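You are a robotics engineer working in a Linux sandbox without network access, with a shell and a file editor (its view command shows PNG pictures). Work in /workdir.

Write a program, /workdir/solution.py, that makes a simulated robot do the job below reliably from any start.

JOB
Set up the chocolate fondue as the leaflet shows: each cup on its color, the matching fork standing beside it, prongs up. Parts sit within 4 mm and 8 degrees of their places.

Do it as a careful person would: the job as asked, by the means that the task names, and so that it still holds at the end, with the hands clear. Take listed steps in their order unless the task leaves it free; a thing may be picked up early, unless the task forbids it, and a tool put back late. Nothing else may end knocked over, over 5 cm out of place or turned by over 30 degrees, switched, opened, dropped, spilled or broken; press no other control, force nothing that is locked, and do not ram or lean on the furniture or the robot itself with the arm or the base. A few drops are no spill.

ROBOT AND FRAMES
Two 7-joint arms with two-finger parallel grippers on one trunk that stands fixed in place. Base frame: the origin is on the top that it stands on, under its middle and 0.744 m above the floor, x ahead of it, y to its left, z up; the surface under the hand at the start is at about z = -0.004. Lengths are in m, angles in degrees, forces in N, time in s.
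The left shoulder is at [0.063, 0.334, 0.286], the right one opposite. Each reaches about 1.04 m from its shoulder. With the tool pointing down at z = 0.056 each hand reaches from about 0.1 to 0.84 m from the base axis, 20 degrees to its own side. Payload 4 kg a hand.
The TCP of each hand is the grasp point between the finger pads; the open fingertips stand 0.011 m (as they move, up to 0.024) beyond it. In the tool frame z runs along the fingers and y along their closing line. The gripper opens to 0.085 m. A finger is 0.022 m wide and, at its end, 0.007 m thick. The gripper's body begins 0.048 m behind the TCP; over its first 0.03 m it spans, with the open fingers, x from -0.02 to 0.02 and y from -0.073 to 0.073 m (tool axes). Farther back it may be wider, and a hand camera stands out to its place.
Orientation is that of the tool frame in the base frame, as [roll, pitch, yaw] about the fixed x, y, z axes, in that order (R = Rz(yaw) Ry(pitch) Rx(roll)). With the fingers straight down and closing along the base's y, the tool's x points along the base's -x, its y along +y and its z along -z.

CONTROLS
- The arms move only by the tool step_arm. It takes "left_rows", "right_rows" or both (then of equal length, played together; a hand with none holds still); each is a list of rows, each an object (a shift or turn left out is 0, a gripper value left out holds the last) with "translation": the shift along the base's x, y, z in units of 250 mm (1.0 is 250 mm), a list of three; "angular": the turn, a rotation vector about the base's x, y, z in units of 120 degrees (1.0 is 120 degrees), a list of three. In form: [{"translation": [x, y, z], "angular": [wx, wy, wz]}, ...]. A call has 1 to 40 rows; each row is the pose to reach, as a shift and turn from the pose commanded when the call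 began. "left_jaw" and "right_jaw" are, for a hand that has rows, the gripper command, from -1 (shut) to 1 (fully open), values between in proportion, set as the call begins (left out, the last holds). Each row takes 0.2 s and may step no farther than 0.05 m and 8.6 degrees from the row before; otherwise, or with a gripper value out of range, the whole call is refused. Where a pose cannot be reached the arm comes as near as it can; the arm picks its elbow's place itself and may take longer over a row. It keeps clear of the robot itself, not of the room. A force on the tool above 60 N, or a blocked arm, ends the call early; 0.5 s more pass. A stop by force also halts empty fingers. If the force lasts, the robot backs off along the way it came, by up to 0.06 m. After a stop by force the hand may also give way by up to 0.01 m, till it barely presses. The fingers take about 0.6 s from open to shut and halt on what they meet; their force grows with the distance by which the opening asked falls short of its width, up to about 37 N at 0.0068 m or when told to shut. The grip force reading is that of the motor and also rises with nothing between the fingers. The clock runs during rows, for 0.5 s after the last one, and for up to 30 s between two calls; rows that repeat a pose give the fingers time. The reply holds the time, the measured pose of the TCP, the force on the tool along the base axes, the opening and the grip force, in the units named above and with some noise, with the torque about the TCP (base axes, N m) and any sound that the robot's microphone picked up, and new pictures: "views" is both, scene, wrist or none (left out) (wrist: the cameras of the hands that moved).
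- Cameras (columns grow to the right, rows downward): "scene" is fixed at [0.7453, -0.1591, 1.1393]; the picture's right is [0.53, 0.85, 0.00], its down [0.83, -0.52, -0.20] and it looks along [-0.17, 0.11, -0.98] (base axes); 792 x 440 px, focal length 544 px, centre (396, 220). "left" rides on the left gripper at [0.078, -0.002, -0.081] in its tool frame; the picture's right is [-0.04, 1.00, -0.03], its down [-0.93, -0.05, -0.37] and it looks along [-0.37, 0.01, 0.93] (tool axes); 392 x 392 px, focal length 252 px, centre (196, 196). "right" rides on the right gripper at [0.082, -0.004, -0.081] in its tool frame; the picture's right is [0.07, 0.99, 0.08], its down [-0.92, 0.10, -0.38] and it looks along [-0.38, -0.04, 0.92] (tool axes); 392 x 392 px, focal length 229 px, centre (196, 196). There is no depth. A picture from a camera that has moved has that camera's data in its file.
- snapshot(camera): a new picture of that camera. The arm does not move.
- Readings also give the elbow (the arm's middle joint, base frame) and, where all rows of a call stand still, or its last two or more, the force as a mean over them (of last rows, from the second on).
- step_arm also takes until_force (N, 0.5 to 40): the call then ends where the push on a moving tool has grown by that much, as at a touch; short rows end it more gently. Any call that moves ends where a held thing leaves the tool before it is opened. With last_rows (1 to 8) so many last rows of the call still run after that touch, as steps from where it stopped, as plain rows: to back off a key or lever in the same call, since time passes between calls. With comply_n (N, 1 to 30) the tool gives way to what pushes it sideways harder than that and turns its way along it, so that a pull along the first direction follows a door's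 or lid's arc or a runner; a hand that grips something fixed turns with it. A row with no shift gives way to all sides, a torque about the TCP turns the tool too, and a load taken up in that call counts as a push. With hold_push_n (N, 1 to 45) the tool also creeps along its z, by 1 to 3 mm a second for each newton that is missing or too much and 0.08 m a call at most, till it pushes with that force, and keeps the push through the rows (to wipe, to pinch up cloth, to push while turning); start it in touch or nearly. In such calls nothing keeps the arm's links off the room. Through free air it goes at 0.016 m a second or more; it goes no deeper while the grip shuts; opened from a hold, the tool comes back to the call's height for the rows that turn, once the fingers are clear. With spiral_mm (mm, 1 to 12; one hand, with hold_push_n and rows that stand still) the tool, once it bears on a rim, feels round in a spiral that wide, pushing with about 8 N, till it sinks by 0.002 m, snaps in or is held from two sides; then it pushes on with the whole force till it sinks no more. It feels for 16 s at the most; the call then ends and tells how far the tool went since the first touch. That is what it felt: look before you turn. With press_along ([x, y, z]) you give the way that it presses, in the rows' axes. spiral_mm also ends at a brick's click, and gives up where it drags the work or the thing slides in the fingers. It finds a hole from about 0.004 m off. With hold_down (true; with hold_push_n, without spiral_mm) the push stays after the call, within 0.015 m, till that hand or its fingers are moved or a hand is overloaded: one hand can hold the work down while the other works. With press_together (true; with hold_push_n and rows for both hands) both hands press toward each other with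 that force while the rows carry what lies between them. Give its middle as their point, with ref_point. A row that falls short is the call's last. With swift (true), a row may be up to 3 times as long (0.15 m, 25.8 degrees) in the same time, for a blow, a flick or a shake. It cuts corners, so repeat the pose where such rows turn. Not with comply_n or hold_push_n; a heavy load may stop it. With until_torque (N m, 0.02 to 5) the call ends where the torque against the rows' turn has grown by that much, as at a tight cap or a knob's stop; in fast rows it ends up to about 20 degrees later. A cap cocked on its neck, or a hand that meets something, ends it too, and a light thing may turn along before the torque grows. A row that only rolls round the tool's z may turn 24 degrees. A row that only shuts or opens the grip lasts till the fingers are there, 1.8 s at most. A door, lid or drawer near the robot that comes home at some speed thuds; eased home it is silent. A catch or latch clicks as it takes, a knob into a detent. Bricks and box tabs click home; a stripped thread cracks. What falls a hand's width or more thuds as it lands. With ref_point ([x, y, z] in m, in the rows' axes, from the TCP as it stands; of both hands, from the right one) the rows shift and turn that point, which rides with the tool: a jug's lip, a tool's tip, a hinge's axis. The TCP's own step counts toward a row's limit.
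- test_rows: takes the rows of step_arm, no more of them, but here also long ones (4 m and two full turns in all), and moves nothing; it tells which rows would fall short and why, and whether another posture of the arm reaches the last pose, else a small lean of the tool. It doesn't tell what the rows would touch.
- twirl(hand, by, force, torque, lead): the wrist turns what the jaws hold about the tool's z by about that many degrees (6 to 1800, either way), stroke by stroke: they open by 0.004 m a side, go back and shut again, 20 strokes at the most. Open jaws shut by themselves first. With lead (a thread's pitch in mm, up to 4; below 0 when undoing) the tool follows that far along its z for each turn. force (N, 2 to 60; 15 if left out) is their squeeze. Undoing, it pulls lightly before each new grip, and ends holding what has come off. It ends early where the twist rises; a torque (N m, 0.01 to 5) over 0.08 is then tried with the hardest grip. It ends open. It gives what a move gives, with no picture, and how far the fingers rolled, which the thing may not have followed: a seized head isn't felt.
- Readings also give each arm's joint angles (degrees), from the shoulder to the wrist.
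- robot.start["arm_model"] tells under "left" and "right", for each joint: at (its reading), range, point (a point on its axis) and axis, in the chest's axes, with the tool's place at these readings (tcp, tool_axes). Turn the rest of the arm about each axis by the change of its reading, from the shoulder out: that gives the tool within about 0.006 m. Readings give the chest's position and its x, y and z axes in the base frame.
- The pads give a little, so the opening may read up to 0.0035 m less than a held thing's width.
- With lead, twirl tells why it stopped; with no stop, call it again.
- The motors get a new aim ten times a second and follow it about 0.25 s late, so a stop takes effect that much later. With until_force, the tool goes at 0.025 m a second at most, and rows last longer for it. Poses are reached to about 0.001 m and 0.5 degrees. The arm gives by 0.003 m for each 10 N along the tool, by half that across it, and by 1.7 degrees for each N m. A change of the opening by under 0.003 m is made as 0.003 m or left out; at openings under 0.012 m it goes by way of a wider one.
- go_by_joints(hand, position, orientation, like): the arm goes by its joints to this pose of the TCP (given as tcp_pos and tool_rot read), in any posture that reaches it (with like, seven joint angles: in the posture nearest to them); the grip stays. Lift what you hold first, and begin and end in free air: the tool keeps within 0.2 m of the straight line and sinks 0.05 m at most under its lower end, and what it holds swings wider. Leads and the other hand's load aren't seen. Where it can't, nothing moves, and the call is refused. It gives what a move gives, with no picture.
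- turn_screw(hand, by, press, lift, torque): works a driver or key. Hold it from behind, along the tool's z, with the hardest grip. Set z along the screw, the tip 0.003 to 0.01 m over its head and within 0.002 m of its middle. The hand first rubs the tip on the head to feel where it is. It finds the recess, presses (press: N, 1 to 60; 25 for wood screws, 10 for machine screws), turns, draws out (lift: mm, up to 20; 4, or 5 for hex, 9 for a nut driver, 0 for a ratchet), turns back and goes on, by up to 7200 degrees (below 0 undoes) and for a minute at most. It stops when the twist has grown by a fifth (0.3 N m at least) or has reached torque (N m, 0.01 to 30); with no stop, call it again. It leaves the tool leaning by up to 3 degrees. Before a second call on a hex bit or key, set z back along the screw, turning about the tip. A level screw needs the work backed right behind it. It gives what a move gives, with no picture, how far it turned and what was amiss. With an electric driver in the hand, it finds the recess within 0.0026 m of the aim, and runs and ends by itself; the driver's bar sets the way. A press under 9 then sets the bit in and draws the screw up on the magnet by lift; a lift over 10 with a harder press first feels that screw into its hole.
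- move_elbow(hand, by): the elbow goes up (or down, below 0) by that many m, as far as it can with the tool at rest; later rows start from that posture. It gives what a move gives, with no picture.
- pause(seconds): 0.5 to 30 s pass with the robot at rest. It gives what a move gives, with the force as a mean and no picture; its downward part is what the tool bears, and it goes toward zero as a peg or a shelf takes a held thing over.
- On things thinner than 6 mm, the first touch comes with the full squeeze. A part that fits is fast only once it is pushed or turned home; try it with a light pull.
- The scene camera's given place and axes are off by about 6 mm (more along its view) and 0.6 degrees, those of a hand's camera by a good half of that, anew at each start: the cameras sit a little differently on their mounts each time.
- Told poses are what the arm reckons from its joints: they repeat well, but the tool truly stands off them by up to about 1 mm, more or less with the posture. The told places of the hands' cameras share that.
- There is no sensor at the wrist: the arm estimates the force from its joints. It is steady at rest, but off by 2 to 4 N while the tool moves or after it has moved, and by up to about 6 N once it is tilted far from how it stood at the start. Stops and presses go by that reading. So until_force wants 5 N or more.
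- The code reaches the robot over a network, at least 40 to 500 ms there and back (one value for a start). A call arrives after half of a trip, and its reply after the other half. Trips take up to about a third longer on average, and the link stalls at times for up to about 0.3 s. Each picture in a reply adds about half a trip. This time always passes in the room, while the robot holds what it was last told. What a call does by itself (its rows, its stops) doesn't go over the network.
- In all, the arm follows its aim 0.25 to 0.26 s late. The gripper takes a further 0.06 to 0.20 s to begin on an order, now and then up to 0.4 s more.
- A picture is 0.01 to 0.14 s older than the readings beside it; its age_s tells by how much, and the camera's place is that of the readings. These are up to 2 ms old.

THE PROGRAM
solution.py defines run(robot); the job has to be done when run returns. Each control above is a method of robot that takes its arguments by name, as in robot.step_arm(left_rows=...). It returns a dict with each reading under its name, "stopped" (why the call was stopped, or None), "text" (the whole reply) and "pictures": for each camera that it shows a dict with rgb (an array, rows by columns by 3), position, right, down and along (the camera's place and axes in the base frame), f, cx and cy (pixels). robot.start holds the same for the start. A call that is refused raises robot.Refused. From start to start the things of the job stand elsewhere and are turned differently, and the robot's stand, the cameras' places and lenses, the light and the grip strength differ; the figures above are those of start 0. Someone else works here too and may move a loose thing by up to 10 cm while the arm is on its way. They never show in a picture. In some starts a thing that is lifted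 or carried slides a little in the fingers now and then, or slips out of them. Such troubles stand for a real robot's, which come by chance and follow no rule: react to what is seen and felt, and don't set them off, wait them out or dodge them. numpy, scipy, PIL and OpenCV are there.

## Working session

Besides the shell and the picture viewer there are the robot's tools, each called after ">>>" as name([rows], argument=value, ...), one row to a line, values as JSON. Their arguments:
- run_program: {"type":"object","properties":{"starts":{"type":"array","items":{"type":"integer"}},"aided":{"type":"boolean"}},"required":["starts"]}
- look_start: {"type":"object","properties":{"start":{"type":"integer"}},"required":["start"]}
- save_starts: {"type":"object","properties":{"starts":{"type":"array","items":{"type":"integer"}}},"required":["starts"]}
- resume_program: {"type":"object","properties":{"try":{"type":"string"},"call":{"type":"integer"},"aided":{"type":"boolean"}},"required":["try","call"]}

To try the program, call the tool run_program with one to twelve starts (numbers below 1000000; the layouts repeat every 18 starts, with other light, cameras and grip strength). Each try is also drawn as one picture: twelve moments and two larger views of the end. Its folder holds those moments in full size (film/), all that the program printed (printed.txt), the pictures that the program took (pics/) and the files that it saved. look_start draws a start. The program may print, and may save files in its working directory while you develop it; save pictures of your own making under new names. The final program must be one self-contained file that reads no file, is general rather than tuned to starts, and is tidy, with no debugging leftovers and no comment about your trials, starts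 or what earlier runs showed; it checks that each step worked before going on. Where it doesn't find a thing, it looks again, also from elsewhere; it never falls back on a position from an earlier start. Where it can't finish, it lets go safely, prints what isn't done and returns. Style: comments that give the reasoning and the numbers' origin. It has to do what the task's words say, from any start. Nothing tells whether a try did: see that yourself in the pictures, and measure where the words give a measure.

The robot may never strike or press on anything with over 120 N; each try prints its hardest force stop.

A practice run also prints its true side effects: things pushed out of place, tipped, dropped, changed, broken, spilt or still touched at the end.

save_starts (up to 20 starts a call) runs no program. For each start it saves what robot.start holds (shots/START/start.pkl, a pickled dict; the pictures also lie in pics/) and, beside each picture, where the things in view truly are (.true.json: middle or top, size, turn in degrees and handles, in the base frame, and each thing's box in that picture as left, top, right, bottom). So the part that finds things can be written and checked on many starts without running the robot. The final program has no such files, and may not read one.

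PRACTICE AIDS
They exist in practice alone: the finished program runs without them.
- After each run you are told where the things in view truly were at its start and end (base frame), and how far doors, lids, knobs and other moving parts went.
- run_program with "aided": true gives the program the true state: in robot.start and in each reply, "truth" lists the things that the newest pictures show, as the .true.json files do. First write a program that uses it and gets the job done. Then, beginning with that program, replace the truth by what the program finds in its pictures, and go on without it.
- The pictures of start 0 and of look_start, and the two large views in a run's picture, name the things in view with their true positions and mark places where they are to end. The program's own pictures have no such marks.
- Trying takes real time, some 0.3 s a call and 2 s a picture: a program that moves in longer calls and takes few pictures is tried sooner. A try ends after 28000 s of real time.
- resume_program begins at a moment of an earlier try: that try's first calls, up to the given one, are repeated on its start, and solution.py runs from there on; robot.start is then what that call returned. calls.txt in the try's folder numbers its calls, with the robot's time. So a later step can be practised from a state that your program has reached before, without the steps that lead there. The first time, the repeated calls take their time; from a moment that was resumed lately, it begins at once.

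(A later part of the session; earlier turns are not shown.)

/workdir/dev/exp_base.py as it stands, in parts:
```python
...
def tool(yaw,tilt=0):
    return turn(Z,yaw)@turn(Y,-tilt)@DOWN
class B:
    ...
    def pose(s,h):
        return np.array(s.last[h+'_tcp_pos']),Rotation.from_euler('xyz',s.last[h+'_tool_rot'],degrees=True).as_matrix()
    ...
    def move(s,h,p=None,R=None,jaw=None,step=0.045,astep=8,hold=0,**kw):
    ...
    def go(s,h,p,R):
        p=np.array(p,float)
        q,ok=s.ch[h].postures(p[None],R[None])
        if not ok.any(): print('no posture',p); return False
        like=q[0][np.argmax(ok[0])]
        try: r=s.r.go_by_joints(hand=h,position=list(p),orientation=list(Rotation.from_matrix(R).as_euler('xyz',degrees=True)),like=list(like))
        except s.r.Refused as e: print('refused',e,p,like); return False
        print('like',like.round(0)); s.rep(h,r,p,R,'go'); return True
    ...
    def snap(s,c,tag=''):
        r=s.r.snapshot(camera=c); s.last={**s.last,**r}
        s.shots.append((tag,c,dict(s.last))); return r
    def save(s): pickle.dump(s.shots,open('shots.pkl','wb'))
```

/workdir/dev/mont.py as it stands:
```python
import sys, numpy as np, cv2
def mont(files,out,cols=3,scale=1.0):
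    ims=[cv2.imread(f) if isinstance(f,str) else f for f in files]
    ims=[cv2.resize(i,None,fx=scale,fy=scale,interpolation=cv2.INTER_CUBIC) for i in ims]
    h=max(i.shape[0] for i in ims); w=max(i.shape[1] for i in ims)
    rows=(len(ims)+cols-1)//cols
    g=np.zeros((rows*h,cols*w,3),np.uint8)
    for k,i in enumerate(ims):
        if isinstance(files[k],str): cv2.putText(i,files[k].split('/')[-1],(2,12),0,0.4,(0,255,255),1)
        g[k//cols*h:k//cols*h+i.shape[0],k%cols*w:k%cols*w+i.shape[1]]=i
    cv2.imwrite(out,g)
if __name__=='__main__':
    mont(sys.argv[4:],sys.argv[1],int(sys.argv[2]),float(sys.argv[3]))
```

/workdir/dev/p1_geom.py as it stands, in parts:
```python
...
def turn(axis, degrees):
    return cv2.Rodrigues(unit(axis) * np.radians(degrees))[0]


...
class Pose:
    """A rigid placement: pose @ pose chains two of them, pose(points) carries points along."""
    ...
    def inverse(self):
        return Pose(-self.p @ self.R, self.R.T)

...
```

```bash
cd /workdir; grep -v -E '^(like|left_|right_|clock|chest)' runs/007_start0/printed.txt | sed -E 's/\[[-0-9., ]{35,}\]//; s/the force on the tool changed[^[]*//; s/left move //; s/\{.stopped.*//; s/ +/ /g' | cut -c1-330
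```

```text
right go [ 0.35 -0.55 0.3 ] err [ 0.1 -0.2 0. ] [-0. -0. -0.] None [-0.2, 0.3, 0.7] 0.0853 0.0 4.1 {}
left go [0.596 0.295 0.206] err [ 0.4 0. -0.2] [ 0.09 0.21 -0.2 ] None [-0.1, -0.6, 0.0] 0.0853 0.1 6.6 {}
[0.596 0.295 0.126] err [-0.5 -0.1 -0.1] [-0.15 -0.13 0.4 ] None [0.6, -0.1, -0.4] 0.0247 0.0 8.1 {}
[0.596 0.295 0.076] err [-0.2 0.4 0.3] [-0.08 -0.06 0.1 ] None [0.0, 0.3, 0.8] 0.0247 0.0 9.6 {}
[0.5958 0.2954 0.0763] err [ 0. -0.4 0. ] [ 0. 0. -0.1] None [0.1, 0.4, 1.1] 0.0112 37.0 10.8 {}
[0.596 0.295 0.206] err [-0.4 0.2 0.4] [-0. -0. 0.1] None [0.9, -1.2, 0.0] 0.0112 36.7 12.5 {}
left go [ 0.4887 -0.0045 0.2147] err [-0.6 -0.3 -0.1] [0. 0. 0.2] None [0.8, 1.9, -0.7] 0.0112 36.9 15.0 {}
[ 0.4887 -0.0045 0.0997] err [0.6 0.7 0.1] [-0.08 -0.06 -0. ] None [-1.0, 0.8, 0.6] 0.0112 36.4 16.3 {}
--- offset [0, 0]
[ 0.4887 -0.0045 0.0977] err [-0. -0.5 -0.3] [ 0. 0. -0.3] None [-0.3, 1.5, 0.2] 0.0112 36.8 17.4 {}
[ 0.4887 -0.0045 0.0977] err [ 0.5 0.3 -0.4] [-0. -0. 0.3] None [-0.5, 1.3, 0.3] 0.0112 36.9 18.2 {}
[ 0.4887 -0.0045 0.0977] err [-0.2 -0.6 0.8] [ 0. 0. -0.3] None [-0.6, 1.5, 0.1] 0.0112 37.0 19.1 {}
[ 0.4887 -0.0045 0.0977] err [-0.6 0.9 -0.6] [0. 0. 0.3] None [-0.1, 1.5, 0.1] 0.0112 37.0 19.9 {}
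[ 0.4887 -0.0045 0.0727] err [ 0.4 -0.1 7.3] [ 0. 0. -0.1] stopped in row 13 (left hand): [0.2, 0.5, 0.0] 0.0112 37.3 23.1 
[ 0.4891 -0.0046 0.1007] err [-0.4 0.1 0.1] [0. 0. 0.] None [0.5, 0.1, -1.6] 0.0112 36.9 24.0 {}
--- offset [0.7, 0]
[ 0.4894 -0.0045 0.0977] err [ 0.1 -1. -0.5] [ 0.01 0.14 -0.3 ] None [0.5, -1.1, -0.4] 0.0112 36.4 24.9 {}
[ 0.4894 -0.0045 0.0977] err [-0. 0.4 0.3] [0.01 0.14 0.3 ] None [0.4, -0.6, -0.6] 0.0112 36.9 25.7 {}
[ 0.4894 -0.0045 0.0977] err [0.1 0.3 0.2] [0.01 0.14 0.2 ] None [0.7, -0.3, -0.5] 0.0112 36.2 26.6 {}
[ 0.4894 -0.0045 0.0977] err [-0. 0.4 0.1] [-0.24 -0.33 -0.3 ] None [0.6, -1.0, 0.1] 0.0112 36.5 27.4 {}
[ 0.4894 -0.0045 0.0727] err [-0.2 -0.2 7.2] [0. 0. 0.] stopped in row 12 (left hand): [0.2, 1.2, 0.4] 0.0112 36.5 30.5 
[ 0.4892 -0.0047 0.1007] err [0.2 0.2 0.2] [0. 0. 0.] None [1.0, -0.4, -1.5] 0.0112 36.6 31.3 {}
--- offset [-0.7, 0]
[ 0.488 -0.0045 0.0977] err [-0.4 -0.7 -0.2] [ 0.49 -0.11 -0.3 ] None [0.9, -0.2, -0.2] 0.0112 36.5 32.2 {}
[ 0.488 -0.0045 0.0977] err [ 0.7 0.1 -0.2] [0.01 0.14 0.2 ] None [1.2, -0.8, 0.4] 0.0112 37.2 33.0 {}
[ 0.488 -0.0045 0.0977] err [ 0.5 0. -0.3] [0.01 0.14 0.2 ] None [1.1, -0.8, 0.4] 0.0112 37.5 33.9 {}
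[ 0.488 -0.0045 0.0977] err [-0.2 0.4 1.2] [-0.17 -0.27 -0.1 ] None [1.5, -1.0, 0.9] 0.0112 36.7 34.8 {}
[ 0.488 -0.0045 0.0727] err [ 0.1 -0.4 7.3] [0. 0. 0.] stopped in row 13 (left hand): [1.5, -1.7, 1.0] 0.0112 36.7 38.0 
[ 0.4881 -0.0049 0.1007] err [-0.8 0.6 -0.4] [0.01 0.14 0. ] None [1.7, -0.8, -1.1] 0.0112 36.7 38.8 {}
--- offset [0, 0.7]
[ 0.4887 -0.0038 0.0977] err [ 0.3 -0.7 0.3] [-0.15 -0.13 -0.1 ] None [1.5, -0.7, 0.4] 0.0112 37.0 39.7 {}
[ 0.4887 -0.0038 0.0977] err [-0.3 1.1 0.1] [ 0.09 0.21 -0.1 ] None [1.4, -0.8, 0.0] 0.0112 37.3 40.5 {}
[ 0.4887 -0.0038 0.0977] err [ 0.2 -0.7 -0.2] [-0.15 -0.13 0.4 ] None [1.1, 0.4, -0.4] 0.0112 36.8 41.4 {}
[ 0.4887 -0.0038 0.0977] err [ 0.2 -0.6 -0.1] [-0.23 -0.19 -0.1 ] None [1.3, 0.6, 0.2] 0.0112 36.9 42.3 {}
[ 0.4887 -0.0038 0.0727] err [ 0.1 -0.7 7. ] [0.58 0.09 0. ] stopped in row 12 (left hand): [0.4, -1.1, 1.1] 0.0112 37.4 45.4 
[ 0.4888 -0.0045 0.1007] err [-0.5 1.6 0.5] [0.08 0.06 0. ] None [2.4, -0.3, -0.6] 0.0112 36.1 46.2 {}
--- offset [0, -0.7]
[ 0.4887 -0.0052 0.0977] err [ 0.1 -0.8 -0.3] [ 0.01 0.14 -0.1 ] None [2.2, 0.2, 0.2] 0.0112 37.1 47.1 {}
[ 0.4887 -0.0052 0.0977] err [0.5 0.3 0.1] [-0.31 -0.26 -0.1 ] None [2.2, 0.3, -0.4] 0.0112 36.6 47.9 {}
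[ 0.4887 -0.0052 0.0977] err [-0.9 -0.3 0.2] [-0.05 0.22 -0.1 ] None [2.2, 0.4, -0.3] 0.0112 36.8 48.8 {}
[ 0.4887 -0.0052 0.0977] err [ 0.7 0.6 -0.5] [-0.05 0.22 0.4 ] None [1.7, -0.3, 0.6] 0.0112 36.9 49.6 {}
[ 0.4887 -0.0052 0.0727] err [0.4 0.1 7.2] [ 0.06 -0.08 -0.1 ] stopped in row 12 (left hand): [1.8, 0.8, 0.3] 0.0112 36.7 52.8 
[ 0.4891 -0.0051 0.1007] err [-1.1 0.1 -0. ] [-0.06 0.08 0. ] None [2.5, -0.3, -0.7] 0.0112 36.8 53.6 {}
--- offset [1.4, 0]
[ 0.4901 -0.0045 0.0977] err [ 0.8 -0.6 -0.3] [ 0.17 -0.51 -0.2 ] None [1.8, -0.4, 0.3] 0.0112 36.3 54.5 {}
[ 0.4901 -0.0045 0.0977] err [ 0.4 -0.2 -0. ] [-0.05 0.22 -0.2 ] None [2.0, -0.5, 0.1] 0.0112 36.5 55.4 {}
[ 0.4901 -0.0045 0.0977] err [-0.6 0.4 0.5] [-0.05 0.22 0.3 ] None [2.5, -0.5, 0.6] 0.0112 36.4 56.2 {}
[ 0.4901 -0.0045 0.0977] err [ 0.2 0.1 -0.9] [ 0.1 -0.44 -0.1 ] None [1.8, 0.7, 1.3] 0.0112 36.9 57.1 {}
[ 0.4901 -0.0045 0.0727] err [-0.3 0. 7.3] [-0.05 0.22 0.1 ] stopped in row 13 (left hand): [0.2, -1.4, 2.0] 0.0112 37.4 60.2 
[ 0.4898 -0.0045 0.1007] err [-0.1 0.3 -0.6] [0. 0. 0.] None [0.1, 0.3, 0.2] 0.0112 36.9 61.1 {}
--- offset [-1.4, 0]
[ 0.4873 -0.0045 0.0977] err [ 0.7 -0.4 0.1] [-0.02 -0.28 -0. ] None [-0.3, 0.2, 0.4] 0.0112 36.9 61.9 {}
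[ 0.4873 -0.0045 0.0977] err [-0.2 0.2 -0.2] [-0.1 0.43 -0. ] None [0.0, 0.0, -0.2] 0.0112 36.7 62.8 {}
[ 0.4873 -0.0045 0.0977] err [-0.1 0.2 0.7] [-0.02 -0.28 -0. ] None [-0.5, 0.8, 0.1] 0.0112 37.1 63.6 {}
[ 0.4873 -0.0045 0.0977] err [-0.1 0.3 -0.5] [0.31 0.26 0. ] None [-0.2, -0.2, 0.3] 0.0112 36.7 64.5 {}
[ 0.4873 -0.0045 0.0727] err [-0. -0.5 22.2] [-0.01 -0.14 -0. ] stopped in row 5 (left hand): [-0.7, 0.0, 0.7] 0.0112 37.4 66.1 
[ 0.4873 -0.005 0.1007] err [-0.6 0.4 -0.1] [0.01 0.14 0. ] None [-0.2, -0.5, -0.4] 0.0112 36.6 67.0 {}
--- offset [0, 1.4]
[ 0.4887 -0.0031 0.0977] err [ 0.5 -0.2 -0.1] [-0.02 -0.28 -0. ] None [0.0, -0.9, 0.7] 0.0112 36.3 67.8 {}
[ 0.4887 -0.0031 0.0977] err [ 0.4 -0.2 0.1] [-0.42 0.04 0. ] None [0.3, -0.5, 1.5] 0.0112 37.3 68.7 {}
[ 0.4887 -0.0031 0.0977] err [-0.5 0.1 0.2] [0.37 0.18 0. ] None [0.6, -0.5, 2.1] 0.0112 37.0 69.5 {}
[ 0.4887 -0.0031 0.0977] err [ 0.3 -0.4 -0.2] [ 0.05 -0.22 -0. ] None [0.0, -0.2, 1.6] 0.0112 37.2 70.4 {}
[ 0.4887 -0.0031 0.0727] err [ 0.4 -0.7 7. ] [-0.13 0.15 -0. ] stopped in row 13 (left hand): [0.4, -0.9, 0.8] 0.0112 36.8 73.6 
[ 0.4891 -0.0038 0.1007] err [-1.4 0.9 0.1] [0.15 0.13 0. ] None [1.7, -1.3, -0.5] 0.0112 37.4 74.5 {}
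--- offset [0, -1.4]
[ 0.4887 -0.0059 0.0977] err [ 0.3 -0.6 -0.4] [ 0.06 -0.08 -0.1 ] None [0.6, -1.7, 0.1] 0.0112 37.0 75.3 {}
[ 0.4887 -0.0059 0.0977] err [ 0.3 -0.4 -0.2] [ 0.06 -0.08 -0.1 ] None [0.6, -1.6, 0.1] 0.0112 36.7 76.2 {}
[ 0.4887 -0.0059 0.0977] err [0.7 0.8 0.7] [0. 0. 0.] None [0.7, -1.5, -0.5] 0.0112 37.0 77.1 {}
[ 0.4887 -0.0059 0.0977] err [-0.7 -0.2 -0.3] [-0.21 0.09 0.3 ] None [0.7, -1.1, -1.2] 0.0112 36.3 77.9 {}
[ 0.4887 -0.0059 0.0727] err [-0.6 -0.4 22.2] [ 0. -0. -0.1] stopped in row 4 (left hand): [0.2, -0.1, 0.2] 0.0112 37.0 79.5 
[ 0.4881 -0.0063 0.1007] err [-0.3 0. -0.1] [0. 0. 0.] None [0.4, -0.2, -0.6] 0.0112 36.7 80.3 {}
--- spiral
[ 0.4907 -0.0045 0.0967] err [ 0.8 0.1 -0.2] [-0.21 0.09 0.3 ] None [0.0, -0.7, -0.2] 0.0112 36.7 81.2 {}
[ 0.4907 -0.0045 0.0967] err [-0.4 -0.3 0.1] [ 0.19 -0.23 -0.3 ] None [1.0, 0.3, 0.3] 0.0112 36.8 82.0 {}
[ 0.4907 -0.0045 0.0967] err [ 0.3 1. -0.3] [-0.21 0.09 0.3 ] None [1.0, -0.5, 0.1] 0.0112 36.3 82.9 {}
[ 0.4907 -0.0045 0.0967] err [-0.6 -0.3 0.7] [ 0.19 -0.23 -0.3 ] None [1.8, -0.7, -0.4] 0.0112 36.8 83.7 {}
[ 0.4901 -0.0048 0.0974] err [ -3.6 6. -19.5] [-1.64 -0.84 -0.4 ] None [1.3, -9.6, 7.6] 0.0112 36.3 102.2 {'the left tool went since the first touch': [-0.0037, 0.0064, -0.0017]}
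1]
left joints allow a turn about the tool's z of: [110.0, -320.0]
the left tool went since the first touch: [-0.0037, 0.0064, -0.0017]
[{'name': 'fondue board', 'centre': [0.509, -0.061, 0.007], 'size': [0.342, 0.19, 0.023], 'yaw': -23.0, 'tilt': 0, 'foot_top_z': [-0.004, 0.019]}, {'name': 'stand post', 'centre': [0.487, -0.001, 0.044], 'size': [0.011, 0.011, 0.08], 'yaw': 168.0, 'tilt': 4, 'foot_top_z': [0.004, 0.084]}, {'name': 'stand post', 'centre': [0.557,
[0.4865 0.0012 0.0779] err [ 0.4 -0.3 0. ] [-0.06 0.08 0. ] None [-0.3, -1.2, -0.8] 0.0247 0.0 103.9 {}
[ 0.4887 -0.0045 0.2147] err [-3.6 8.9 -6.8] [1.63 0.69 0. ] None [0.8, 0.3, -0.1] 0.0247 0.1 105.5 {}
--- holder
left go [0.53 0.091 0.155] err [-0.1 0. -0.3] [-0.19 0.07 -0.2 ] None [1.6, -0.6, 0.4] 0.0247 0.1 107.2 {}
[0.53 0.091 0.075] err [-0.1 -0.1 0.3] [ 0.32 -0.01 0.1 ] None [0.2, -0.9, 0.9] 0.0601 0.1 108.2 {}
[0.53 0.091 0.025] err [ 0.1 0.2 -0.5] [0. 0. 0.] None [0.4, -0.6, 0.6] 0.0601 0.1 109.5 {}
[0.5301 0.0912 0.0245] err [-0.1 0.3 0.5] [0. 0. 0.] None [0.2, -0.5, 0.9] 0.0424 35.9 111.2 {}
[0.53 0.091 0.155] err [-0.2 -0.3 0.7] [0. 0. 0.] None [1.6, 0.0, -1.4] 0.0424 36.4 112.9 {}
left go [ 0.5112 -0.0621 0.1677] err [-0.2 0.1 -0.4] [ 0.13 0.06 -0.1 ] None [0.6, 0.1, -1.9] 0.0424 36.6 114.7 {}
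[ 0.5112 -0.0621 0.0527] err [0.3 0.3 0.6] [0. 0. 0.] None [0.7, 0.6, -2.8] 0.0424 37.0 116.1 {}
--- offset [0.7, 0]
[ 0.5119 -0.0621 0.0507] err [ 0.1 -0.5 -0.1] [ 0.13 0.06 -0.1 ] None [0.8, -0.1, -2.0] 0.0424 36.6 117.2 {}
[ 0.5119 -0.0621 0.0507] err [-1.2 0.4 -0.3] [-0.14 -0.38 0.4 ] None [0.4, 0.0, -2.2] 0.0424 36.9 118.1 {}
[ 0.5119 -0.0621 0.0507] err [ 1.4 0.1 -0.2] [-0.31 0.33 -0.1 ] None [0.7, -0.5, -1.7] 0.0424 37.3 118.9 {}
[ 0.5119 -0.0621 0.0507] err [-0.3 -0.4 0.8] [ 0.13 0.06 -0.1 ] None [1.2, -0.4, -2.0] 0.0424 37.1 119.8 {}
[ 0.5119 -0.0621 0.0357] err [-0.1 -0.5 12. ] [-0.23 -0.34 -0. ] stopped in row 5 (left hand): [1.0, -1.1, -0.3] 0.0424 37.1 121.5 
[ 0.5118 -0.0626 0.0537] err [-0.6 0.4 0.2] [0.39 0.49 0. ] None [1.2, -0.4, -0.3] 0.0424 36.7 122.3 {}
--- offset [-0.7, 0]
[ 0.5105 -0.0621 0.0507] err [ 0.1 0.3 -0.3] [-0.1 -0.28 -0.1 ] None [1.1, -0.3, -0.7] 0.0424 37.0 123.2 {}
[ 0.5105 -0.0621 0.0507] err [-0.3 -1. -0.4] [-0.1 -0.28 -0.1 ] None [0.7, -0.5, -1.0] 0.0424 36.3 124.1 {}
[ 0.5105 -0.0621 0.0507] err [0.4 0.5 0.6] [ 0.2 0.25 -0.1 ] None [0.7, -0.4, -0.3] 0.0424 36.5 124.9 {}
[ 0.5105 -0.0621 0.0507] err [0.1 0.6 0.2] [-0.07 -0.19 0.4 ] None [0.3, -1.0, -0.4] 0.0424 36.3 125.8 {}
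[ 0.5105 -0.0621 0.0357] err [-0.5 0.3 10.8] [ 0.09 -0.03 0. ] stopped in row 5 (left hand): [0.6, -0.4, 0.3] 0.0424 36.2 127.5 
[ 0.51 -0.0618 0.0537] err [0.3 0. 0.5] [-0.13 -0.06 -0. ] None [1.2, -0.2, -0.4] 0.0424 36.7 128.3 {}
--- offset [0, 0.7]
[ 0.5112 -0.0614 0.0507] err [-0.1 -0.6 -0.7] [0.16 0.15 0. ] None [0.7, -1.3, -1.3] 0.0424 36.5 129.3 {}
[ 0.5112 -0.0614 0.0507] err [0.4 0.3 0.4] [0.16 0.15 0. ] None [1.0, -1.2, -1.0] 0.0424 35.9 130.2 {}
[ 0.5112 -0.0614 0.0507] err [-0.1 -0.1 0.1] [-0.54 -0.02 0. ] None [0.9, -1.2, -0.9] 0.0424 37.0 131.2 {}
[ 0.5112 -0.0614 0.0357] err [-1.2 0.1 10.5] [ 0.13 0.06 -0.1 ] stopped in row 5 (left hand): [0.1, -0.3, -0.5] 0.0424 36.5 132.8 
[ 0.51 -0.0613 0.0537] err [ 0.4 -0.6 0.7] [-0.13 -0.06 0. ] None [1.0, -0.8, -1.0] 0.0424 37.1 133.7 {}
--- offset [0, -0.7]
[ 0.5112 -0.0628 0.0507] err [ 0.3 0.6 -0.6] [ 0.26 0.12 -0.1 ] None [1.0, -0.6, 0.1] 0.0424 37.0 134.6 {}
[ 0.5112 -0.0628 0.0507] err [-0.3 -0.5 0.5] [-0.1 -0.28 -0.1 ] None [0.8, -0.3, -0.2] 0.0424 36.9 135.4 {}
[ 0.5112 -0.0628 0.0507] err [ 0.3 0.7 -0. ] [0.2 0.25 0. ] None [1.0, -1.1, -0.1] 0.0424 37.1 136.3 {}
[ 0.5112 -0.0628 0.0507] err [ 0.6 -0.9 0.2] [-0.1 -0.28 0.4 ] None [0.9, -1.3, -0.4] 0.0424 36.4 137.1 {}
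[ 0.5112 -0.0628 0.0357] err [-0.1 -0.2 12. ] [0.03 0.09 0. ] stopped in row 5 (left hand): [0.7, -0.5, 1.7] 0.0424 36.7 138.8 
[ 0.5111 -0.063 0.0537] err [ 0.8 -0.6 0.6] [-0.03 -0.09 -0. ] None [1.0, 0.1, -1.7] 0.0424 37.4 139.6 {}
--- offset [1.4, 0]
[ 0.5126 -0.0621 0.0507] err [-0.8 -0.2 -1. ] [0.2 0.25 0. ] None [1.4, -0.5, -1.6] 0.0424 37.4 140.5 {}
[ 0.5126 -0.0621 0.0507] err [ 0.6 0.5 -0.1] [-0.5 0.08 0. ] None [0.3, -0.8, -1.5] 0.0424 37.0 141.3 {}
[ 0.5126 -0.0621 0.0507] err [-0.9 0.5 0.7] [ 0.29 0.21 -0.1 ] None [1.3, -0.1, -0.9] 0.0424 36.3 142.4 {}
[ 0.5126 -0.0621 0.0507] err [ 0.5 -0.9 -0.4] [-0.01 -0.32 -0.1 ] None [1.6, 0.0, -0.4] 0.0424 36.7 143.2 {}
[ 0.5126 -0.0621 0.0357] err [ 0.5 -0.8 12. ] [0. 0. 0.] stopped in row 5 (left hand): [0.7, 0.1, 1.8] 0.0424 36.6 144.9 
[ 0.5131 -0.0629 0.0537] err [-0.5 0.1 0.2] [0. 0. 0.] None [0.5, 0.3, -0.4] 0.0424 36.6 145.8 {}
--- offset [-1.4, 0]
[ 0.5098 -0.0621 0.0507] err [ 0. -0.2 -0.1] [-0.01 -0.32 -0.1 ] None [0.2, 0.2, 0.1] 0.0424 36.3 146.6 {}
[ 0.5098 -0.0621 0.0507] err [ 0.1 -0.1 -0.4] [ 0.26 0.12 -0.1 ] None [0.1, 0.7, 1.0] 0.0424 36.8 147.5 {}
[ 0.5098 -0.0621 0.0357] err [-0.1 0.3 10.2] [0.03 0.09 0. ] stopped in row 5 (left hand): [0.2, 0.8, 0.4] 0.0424 36.6 149.2 
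[ 0.5097 -0.0618 0.0537] err [0.1 0.1 1. ] [-0.03 -0.09 -0. ] None [0.4, -0.1, -0.2] 0.0424 36.6 150.1 {}
--- offset [0, 1.4]
[ 0.5112 -0.0607 0.0507] err [ 0.6 -0.4 -0.3] [-0.18 0.38 -0.1 ] None [0.5, -0.3, 1.0] 0.0424 36.8 150.9 {}
[ 0.5112 -0.0607 0.0507] err [-0.1 -0.2 -0.1] [-0.01 -0.32 0.4 ] None [-0.1, -0.4, 1.3] 0.0424 36.1 151.8 {}
[ 0.5112 -0.0607 0.0507] err [-0.6 0.5 -0.5] [-0.15 0.16 -0. ] None [0.5, -0.7, 0.7] 0.0424 36.2 152.8 {}
[ 0.5112 -0.0607 0.0507] err [ 0.5 -0.3 -0.1] [-0.19 0.07 0. ] None [0.5, -0.9, 0.4] 0.0424 36.1 153.7 {}
[ 0.5112 -0.0607 0.0357] err [ 0. -0.2 11.5] [-0.07 -0.19 0. ] stopped in row 6 (left hand): [0.4, -0.3, 0.7] 0.0424 35.8 155.5 
[ 0.5112 -0.0609 0.0537] err [ 0.4 -0.2 0.3] [ 0.67 0.08 -0.1 ] None [0.0, -0.2, 0.4] 0.0424 36.8 156.3 {}
--- offset [0, -1.4]
[ 0.5112 -0.0635 0.0507] err [0.2 0.1 0.4] [-0.29 -0.21 0. ] None [0.1, -0.3, 0.1] 0.0424 36.4 157.2 {}
[ 0.5112 -0.0635 0.0507] err [ 0. 0.3 -0.5] [ 0.01 0.32 -0. ] None [0.8, 0.2, 0.3] 0.0424 36.8 158.0 {}
[ 0.5112 -0.0635 0.0507] err [ 0.1 0.2 -0.1] [-0.03 0.22 -0. ] None [1.0, 0.1, 0.4] 0.0424 36.6 158.9 {}
[ 0.5112 -0.0635 0.0507] err [-0.5 -0.5 0.3] [ 0.14 -0.48 -0.1 ] None [0.5, -0.6, -0.1] 0.0424 36.3 159.8 {}
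[ 0.5112 -0.0635 0.0357] err [-0.1 -0.5 11.6] [-0.09 0.03 0.1 ] stopped in row 5 (left hand): [0.3, -0.1, 0.6] 0.0424 36.4 161.4 
[ 0.5111 -0.064 0.0537] err [-0.3 0.6 -0.1] [0. 0. 0.] None [0.5, 0.4, 0.1] 0.0424 37.1 162.2 {}
--- offset [0, 0]
[ 0.5112 -0.0621 0.0507] err [-0.2 0.3 -0. ] [-0.12 0.26 -0. ] None [0.0, -0.3, 0.5] 0.0424 36.4 163.1 {}
[ 0.5112 -0.0621 0.0507] err [ 0.7 -0.4 0.3] [-0.03 0.22 -0. ] None [-1.1, -0.5, -0.6] 0.0424 37.1 163.9 {}
[ 0.5112 -0.0621 0.0507] err [-0.6 0. 0.2] [ 0.14 -0.48 -0.1 ] None [0.3, -0.9, -0.2] 0.0424 36.8 164.8 {}
[ 0.5112 -0.0621 0.0507] err [ 0.1 -0.1 -0. ] [-0.12 0.26 -0. ] None [-0.1, -0.1, -0.7] 0.0424 36.0 165.6 {}
[ 0.5112 -0.0621 0.0357] err [ 0.8 -0.1 11.9] [0. 0. 0.] stopped in row 5 (left hand): [0.5, 0.3, 0.7] 0.0424 36.5 167.3 
[ 0.512 -0.0622 0.0537] err [-0.4 0.3 -0.1] [ 0.09 -0.03 -0. ] None [-0.6, -0.5, -2.0] 0.0424 36.5 168.1 {}
[ 0.5132 -0.0621 0.0497] err [-0.1 -0.5 -0. ] [-0.03 0.22 -0. ] None [0.2, -0.2, -1.2] 0.0424 36.8 169.0 {}
[ 0.5132 -0.0621 0.0497] err [ 0.4 -0.1 0.4] [ 0.05 -0.44 -0.1 ] None [0.3, -0.4, -1.0] 0.0424 36.7 169.9 {}
[ 0.5132 -0.0621 0.0497] err [-0.4 0.8 0.1] [-0.03 0.22 -0. ] None [1.1, -0.1, -1.9] 0.0424 36.7 170.7 {}
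[ 0.5132 -0.0621 0.0497] err [ 0. -0.6 -0.6] [-0.03 0.22 -0.1 ] None [0.8, 0.5, -1.8] 0.0424 36.0 171.6 {}
[ 0.5132 -0.0627 0.0491] err [-2. 3.3 -6.9] [ 0.46 0.36 -1.5 ] stopped in row 4 (left hand): it sank and bears again, or is held from two sides; the commanded pose is now the measured one [-0.3, 0.2, 0.7] 0.0429 37.5 179.8 {'the left tool went since the first touch': [-0.0026, 0.0042, -0.0056], 'stopped in row 4 (left hand)': 'i
_opening: 0.0853
left joints allow a turn about the tool's z of: [130.0, -280.0]
the left tool went since the first touch: [-0.0026, 0.0042, -0.0056]
stopped in row 4 (left hand): it sank and bears again, or is held from two sides; the commanded pose is now the measured one
[ 0.5112 -0.0594 0.0422] err [ 0.1 0. -0.1] [0. 0. 0.] None [0.3, 0.1, -0.1] 0.0556 0.0 181.0 {}
[ 0.5112 -0.0621 0.1677] err [-0.2 0.5 0.6] [-0.04 -0.09 -0. ] None [0.9, -2.1, -0.3] 0.0556 0.1 182.3 {}
[{'name': 'fondue board', 'centre': [0.511, -0.061, 0.007], 'size': [0.342, 0.19, 0.023], 'yaw': -23.0, 'tilt': 0, 'foot_top_z': [-0.004, 0.019]}, {'name': 'candle holder', 'centre': [0.511, -0.06, 0.021], 'size': [0.044, 0.044, 0.016], 'yaw': 83.0, 'tilt': 0, 'foot_top_z': [0.013, 0.029]}]
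--- pot
left go [0.4664 0.1554 0.186 ] err [ 0.1 0.2 -0.3] [-0.09 0.03 -0. ] None [0.7, -0.3, 0.1] 0.0556 0.0 187.0 {}
[0.4664 0.1554 0.106 ] err [-0.3 0.6 -0. ] [ 0.03 0.09 -0.1 ] None [0.0, -0.3, 1.7] 0.0296 0.2 188.1 {}
[0.4664 0.1554 0.056 ] err [ 0.5 -0.7 0.1] [-0.03 -0.09 -0. ] None [0.2, -0.5, 0.5] 0.0296 0.2 189.3 {}
[0.4669 0.1547 0.0561] err [0. 0.2 0.7] [ 0.38 -0.13 0. ] None [0.3, 0.0, 2.2] 0.0068 36.2 190.6 {}
[0.4664 0.1554 0.186 ] err [-0.3 -0.4 0.1] [-0.57 0.2 0. ] None [-0.3, -0.6, -1.3] 0.0068 37.4 192.4 {}
[{'name': 'fondue pot', 'centre': [0.459, 0.206, 0.158], 'size': [0.101, 0.148, 0.059], 'yaw': -110.0, 'tilt': 2, 'foot_top_z': [0.126, 0.189]}]
```

```bash
cd /workdir
cat > dev/lg.sh <<'E'
grep -v -E '^(like|left_|right_|clock|chest)' $1 | sed -E 's/\[[-0-9., ]{35,}\]//; s/the force on the tool changed[^[]*//; s/(left|right) move //; s/\{.stopped.*//; s/ +/ /g' | cut -c1-230
E
cat dev/p1_geom.py dev/p2_kin.py dev/exp_base.py > solution.py; cat >> solution.py <<'E'
def run(robot):
    b=B(robot)
    b.go('right',[0.35,-0.55,0.3],tool(260))
    R=tool(184,32)
    b.go('left',[0.36,0.04,0.27],R)
    n=np.array([.84,0,.545]); up=np.array([-.545,0,.84])
    for y in (0.04,0.115):
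        t=np.array([0.25+0.077*(y+.047)-0.003,y,0.052])
        b.move('left',t+0.03*n+0.065*up,R); b.snap('left','leaf')
    b.move('left',[0.36,0.1,0.27],R)
    b.go('left',[0.35,0.55,0.3],tool(200))
    BD=Pose([0.5119,-0.0627,0.0194],turn(Z,-23.67))
    def T(name): print('TRUTH',[(t['centre'],t['yaw'],t['tilt'],t['foot_top_z']) for t in b.snap('right',name)['truth'] if t['name'] in('red fondue fork','fondue board')])
    f=turn(Z,167)@X; butt=np.array([.404,-.41,.0057+.0005])-.0905*f
    F=Pose(butt,np.array([np.cross(Z,f),Z,f]).T)
    R=tool(167,-45); g=np.array([-.011+.0033,0,.0245-.0033])
    p=F([0,0,.06])-R@g
    b.go('right',p+[0,0,.12],R)
    b.move('right',p+[0,0,.04],jaw=.028); b.snap('right','fork_hover')
    b.move('right',p-[0,0,.006],step=.002,until_force=5)
    b.move('right',b.pose('right')[0]+[0,0,.001])
    b.move('right',jaw=0); G=Pose(*b.pose('right')).inverse()@F
    b.move('right',p+[0,0,.15]); T('fork_held')
    R=tool(66,45); h=BD([-.153,.0608,0]); p=h-R@G.p
    b.go('right',p+[0,0,.13],R)
    b.move('right',p+[0,0,.015]); T('fork_over')
    b.move('right',p-[0,0,.024],step=.002,until_force=6); T('fork_in')
    b.move('right',jaw=.028); T('fork_free')
    b.move('right',b.pose('right')[0]-R[:,2]*.08)
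    b.move('right',b.pose('right')[0]+[0,0,.15])
    b.go('right',h+[0,0,.22],tool(246)); T('fork_top')
    b.move('right',h+[0,0,.16],step=.005,until_force=5); T('fork_top2')
    b.move('right',jaw=0); T('fork_top3')
    b.move('right',R=tool(186)); T('fork_top4')
    b.move('right',jaw=.028)
    b.move('right',h+[0,0,.22]); T('fork_top5')
    b.move('right',h+[0,0,.16],tool(266),step=.005)
    b.move('right',jaw=0); T('fork_top6')
    b.move('right',jaw=.028)
    b.move('right',h+[0,0,.22]); T('fork_top7')
    b.save()
E
```

```text
(no output)
```

>>> run_program(starts=[0], aided=true)

```text
start 0: the program ran to its end; ended at 72 s after 41 calls; force stops 0; side effects: none; picture: runs/008_start0/film.png
truly, at the start (base frame, m): fondue board middle [0.512, -0.063, 0.007], turned -24.0 degrees; candle holder middle [0.53, 0.091, 0.004], turned 85.0 degrees; tea light middle [0.597, 0.061, 0.004], turned 54.0 degrees; stand post middle [0.596, 0.295, 0.04], turned 171.0 degrees; stand post middle [0.557, 0.303, 0.04], turned 159.0 degrees; stand post middle [0.593, 0.361, 0.04], turned -64.0 degrees; stand post middle [0.545, 0.347, 0.04], turned -121.0 degrees; pot rest middle [0.459, 0.339, 0.011], turned -102.0 degrees; fondue pot middle [0.46, 0.209, 0.029], turned -109.0 degrees; red dipping cup middle [0.636, 0.243, 0.017], turned 45.0 degrees; red fondue fork middle [0.404, -0.41, 0.006], turned -103.0 degrees; orange dipping cup middle [0.566, -0.438, 0.017], turned -83.0 degrees; orange fondue fork middle [0.433, -0.292, 0.006], turned 71.0 degrees; yellow dipping cup middle [0.665, 0.319, 0.017], turned 39.0 degrees; yellow fondue fork middle [0.387, -0.484, 0.006], turned -103.0 degrees; green dipping cup middle [0.555,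 -0.515, 0.017], turned 15.0 degrees
truly, at the end (base frame, m): fondue board middle [0.512, -0.063, 0.007], turned -24.0 degrees; candle holder middle [0.53, 0.091, 0.004], turned 85.0 degrees; tea light middle [0.597, 0.061, 0.004], turned 54.0 degrees; stand post middle [0.596, 0.295, 0.04], turned 171.0 degrees; stand post middle [0.557, 0.303, 0.04], turned 159.0 degrees; stand post middle [0.593, 0.361, 0.04], turned -64.0 degrees; stand post middle [0.545, 0.347, 0.04], turned -121.0 degrees; pot rest middle [0.459, 0.339, 0.011], turned -102.0 degrees; fondue pot middle [0.46, 0.209, 0.029], turned -109.0 degrees; red dipping cup middle [0.636, 0.243, 0.017], turned 45.0 degrees; red fondue fork middle [0.401, -0.409, 0.006], turned -103.0 degrees; orange dipping cup middle [0.566, -0.438, 0.017], turned -83.0 degrees; orange fondue fork middle [0.433, -0.292, 0.006], turned 71.0 degrees; yellow dipping cup middle [0.665, 0.319, 0.017], turned 39.0 degrees; yellow fondue fork middle [0.387, -0.484, 0.006], turned -103.0 degrees; green dipping cup middle [0.555, -0.515, 0.017], turned 15.0 degrees
  0.2508] err [-0.2 -0.1  0.2] [-0.09  0.04  0.1 ] None [0.0, -1.1, 1.4] 0.0281 0.0 [25.2, 10.1, 10.0, 127.1, -76.0, 35.7, -67.3] 49.9 {}
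like [49. 30.  0. 78.  0. 71. 17.]
right go [0.3962 0.0544 0.2394] err [-0.1  0.5  0. ] [ 0.18 -0.08 -0.  ] None [-0.6, -1.7, 0.5] 0.0281 0.2 [47.1, 30.3, -2.6, 78.3, 1.3, 71.2, 16.2] 55.0 {}
TRUTH [([0.512, -0.063, 0.007], -24.0, 0, [-0.004, 0.019]), ([0.401, -0.409, 0.006], -103.0, 90, [0.0, 0.011])]
right move [0.3962 0.0544 0.1794] err [ 0.2 -0.3 -0.8] [0. 0. 0.] None [0.2, 0.1, 1.8] 0.0281 0.1 [48.0, 33.6, -0.9, 84.6, 0.5, 61.7, 16.9] 58.4 {}
TRUTH [([0.512, -0.063, 0.007], -24.0, 0, [-0.004, 0.019]), ([0.401, -0.409, 0.006], -103.0, 90, [0.0, 0.011])]
right move [0.3964 0.0541 0.1786] err [0.1 0.  0.4] [0. 0. 0.] None [0.2, 0.1, 1.8] 0.0 29.5 [48.0, 33.5, -0.9, 84.6, 0.5, 61.7, 16.9] 59.7 {}
TRUTH [([0.512, -0.063, 0.007], -24.0, 0, [-0.004, 0.019]), ([0.401, -0.409, 0.006], -103.0, 90, [0.0, 0.011])]
right move [0.3965 0.0541 0.179 ] err [-0.2  0.2  0.4] [ 0.38  0.24 -0.1 ] None [-0.1, 0.9, 1.2] 0.0 29.2 [56.5, 33.7, 13.3, 84.8, -8.7, 62.4, -35.4] 62.2 {}
TRUTH [([0.512, -0.063, 0.007], -24.0, 0, [-0.004, 0.019]), ([0.401, -0.409, 0.006], -103.0, 90, [0.0, 0.011])]
right move [0.3963 0.0543 0.1794] err [ 0.  -0.1 -0.1] [-0.53  0.25  0.2 ] None [-0.2, -0.2, 1.2] 0.0281 0.0 [56.5, 34.0, 13.3, 84.2, -8.6, 63.2, -35.4] 63.7 {}
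right move [0.3962 0.0544 0.2394] err [-0.2 -0.8  0.4] [ 0.22 -0.18 -0.1 ] None [-0.1, -1.0, -0.1] 0.0281 0.1 [56.6, 30.5, 13.5, 78.4, -7.5, 72.1, -36.5] 64.7 {}
TRUTH [([0.512, -0.063, 0.007], -24.0, 0, [-0.004, 0.019]), ([0.401, -0.409, 0.006], -103.0, 90, [0.0, 0.011])]
right move [0.3962 0.0544 0.1794] err [-0.1  0.3 -0.9] [-0.11 -0.19  0.1 ] None [-0.4, 0.1, 2.7] 0.0281 0.1 [45.5, 34.0, -5.5, 84.2, 3.7, 62.0, 34.3] 68.2 {}
right move [0.3961 0.0547 0.1785] err [0.  0.  0.1] [ 0.01  0.1  -0.1 ] None [-0.4, 0.1, 2.7] 0.0 29.8 [45.5, 34.0, -5.5, 84.2, 3.6, 62.0, 34.3] 69.5 {}
TRUTH [([0.512, -0.063, 0.007], -24.0, 0, [-0.004, 0.019]), ([0.401, -0.409, 0.006], -103.0, 90, [0.0, 0.011])]
right move [0.3961 0.0547 0.1786] err [ 0.   0.  -0.1] [0. 0. 0.] None [-0.4, 0.1, 2.7] 0.0281 0.1 [45.5, 34.0, -5.5, 84.2, 3.6, 62.0, 34.3] 70.9 {}
right move [0.3962 0.0544 0.2394] err [0.4 0.2 1.1] [ 0.09 -0.11  0.  ] None [0.4, 1.1, 0.6] 0.0281 0.0 [45.1, 30.6, -6.0, 77.9, 3.4, 71.6, 34.6] 72.0 {}
TRUTH [([0.512, -0.063, 0.007], -24.0, 0, [-0.004, 0.019]), ([0.401, -0.409, 0.006], -103.0, 90, [0.0, 0.011])]
```

```bash
cd /workdir; sh dev/lg.sh runs/008_start0/printed.txt | sed -n 7,28p; P=runs/008_start0/pics; F=($(ls $P/*.png)); python3 dev/mont.py /tmp/m.png 4 1.1 ${F[@]:5:12}; python3 - <<E
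import cv2,numpy as np
ims=[cv2.rotate(cv2.imread(f)[20:220,80:310],cv2.ROTATE_180) for f in "${F[3]} ${F[4]}".split()]
cv2.imwrite('/tmp/m2.png',cv2.resize(np.clip(np.hstack(ims)*1.8,0,255).astype(np.uint8),None,fx=3.2,fy=3.2,interpolation=cv2.INTER_CUBIC))
E
```

```text
no posture 
[ 0.4244 -0.4147 0.0666] err [-0.9 -0.6 0.6] [0.21 0.06 0. ] None [-0.3, 0.1, 0.1] 0.0289 0.2 25.3 {}
[ 0.4244 -0.4147 0.0206] err [-0.3 -0.3 14.8] [-0.1 0.02 -0. ] stopped in row 18 (right hand): [-0.1, -0.9, 2.1] 0.0289 0.0 29.8 
[ 0.4241 -0.415 0.0364] err [ 0.8 0.8 -1.1] [ 0. 0. -0.1] None [0.1, -0.1, 1.5] 0.0289 0.0 31.4 {}
[ 0.4249 -0.4142 0.0353] err [0.2 0. 0.4] [-0. -0. 0.1] None [-0.5, -0.9, 0.6] 0.0 29.2 32.6 {}
[ 0.4244 -0.4147 0.1766] err [-0.7 0. 0.1] [-0.02 -0.1 -0.1 ] None [-0.1, 0.2, 0.5] 0.0 29.7 34.1 {}
TRUTH [([0.512, -0.063, 0.007], -24.0, 0, [-0.004, 0.019]), ([0.401, -0.409, 0.006], -103.0, 90, [0.0, 0.011])]
right go [0.4494 0.0045 0.167 ] err [-0.1 -0.1 0.1] [-0.03 -0.06 0.03] None [1.2, -1.3, 3.3] 0.0 30.5 41.7 {}
[0.4494 0.0045 0.052 ] err [-0. -0.2 -0.6] [0. 0. 0.] None [-0.5, -0.7, 2.7] 0.0 29.8 43.1 {}
TRUTH [([0.512, -0.063, 0.007], -24.0, 0, [-0.004, 0.019]), ([0.401, -0.409, 0.006], -103.0, 90, [0.0, 0.011])]
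[0.4494 0.0045 0.013 ] err [-0.1 -0.1 30.9] [0. 0. 0.] stopped in row 7 (right hand): [1.1, 0.8, 3.3] 0.0 26.9 45.3 
TRUTH [([0.512, -0.063, 0.007], -24.0, 0, [-0.004, 0.019]), ([0.401, -0.409, 0.006], -103.0, 90, [0.0, 0.011])]
[0.4493 0.0044 0.0439] err [ 0.1 0.1 -0.2] [0. 0. 0.] None [1.1, -0.1, 2.2] 0.0281 0.1 46.8 {}
TRUTH [([0.512, -0.063, 0.007], -24.0, 0, [-0.004, 0.019]), ([0.401, -0.409, 0.006], -103.0, 90, [0.0, 0.011])]
[ 0.4264 -0.0472 0.1003] err [0.1 0.1 0.5] [ 0.06 -0.11 -0.07] None [1.4, -0.4, 1.0] 0.0281 0.0 48.1 {}
[ 0.4265 -0.0471 0.2508] err [-0.2 -0.1 0.2] [-0.09 0.04 0.1 ] None [0.0, -1.1, 1.4] 0.0281 0.0 49.9 {}
right go [0.3962 0.0544 0.2394] err [-0.1 0.5 0. ] [ 0.18 -0.08 -0. ] None [-0.6, -1.7, 0.5] 0.0281 0.2 55.0 {}
TRUTH [([0.512, -0.063, 0.007], -24.0, 0, [-0.004, 0.019]), ([0.401, -0.409, 0.006], -103.0, 90, [0.0, 0.011])]
[0.3962 0.0544 0.1794] err [ 0.2 -0.3 -0.8] [0. 0. 0.] None [0.2, 0.1, 1.8] 0.0281 0.1 58.4 {}
TRUTH [([0.512, -0.063, 0.007], -24.0, 0, [-0.004, 0.019]), ([0.401, -0.409, 0.006], -103.0, 90, [0.0, 0.011])]
[0.3964 0.0541 0.1786] err [0.1 0. 0.4] [0. 0. 0.] None [0.2, 0.1, 1.8] 0.0 29.5 59.7 {}
TRUTH [([0.512, -0.063, 0.007], -24.0, 0, [-0.004, 0.019]), ([0.401, -0.409, 0.006], -103.0, 90, [0.0, 0.011])]
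```

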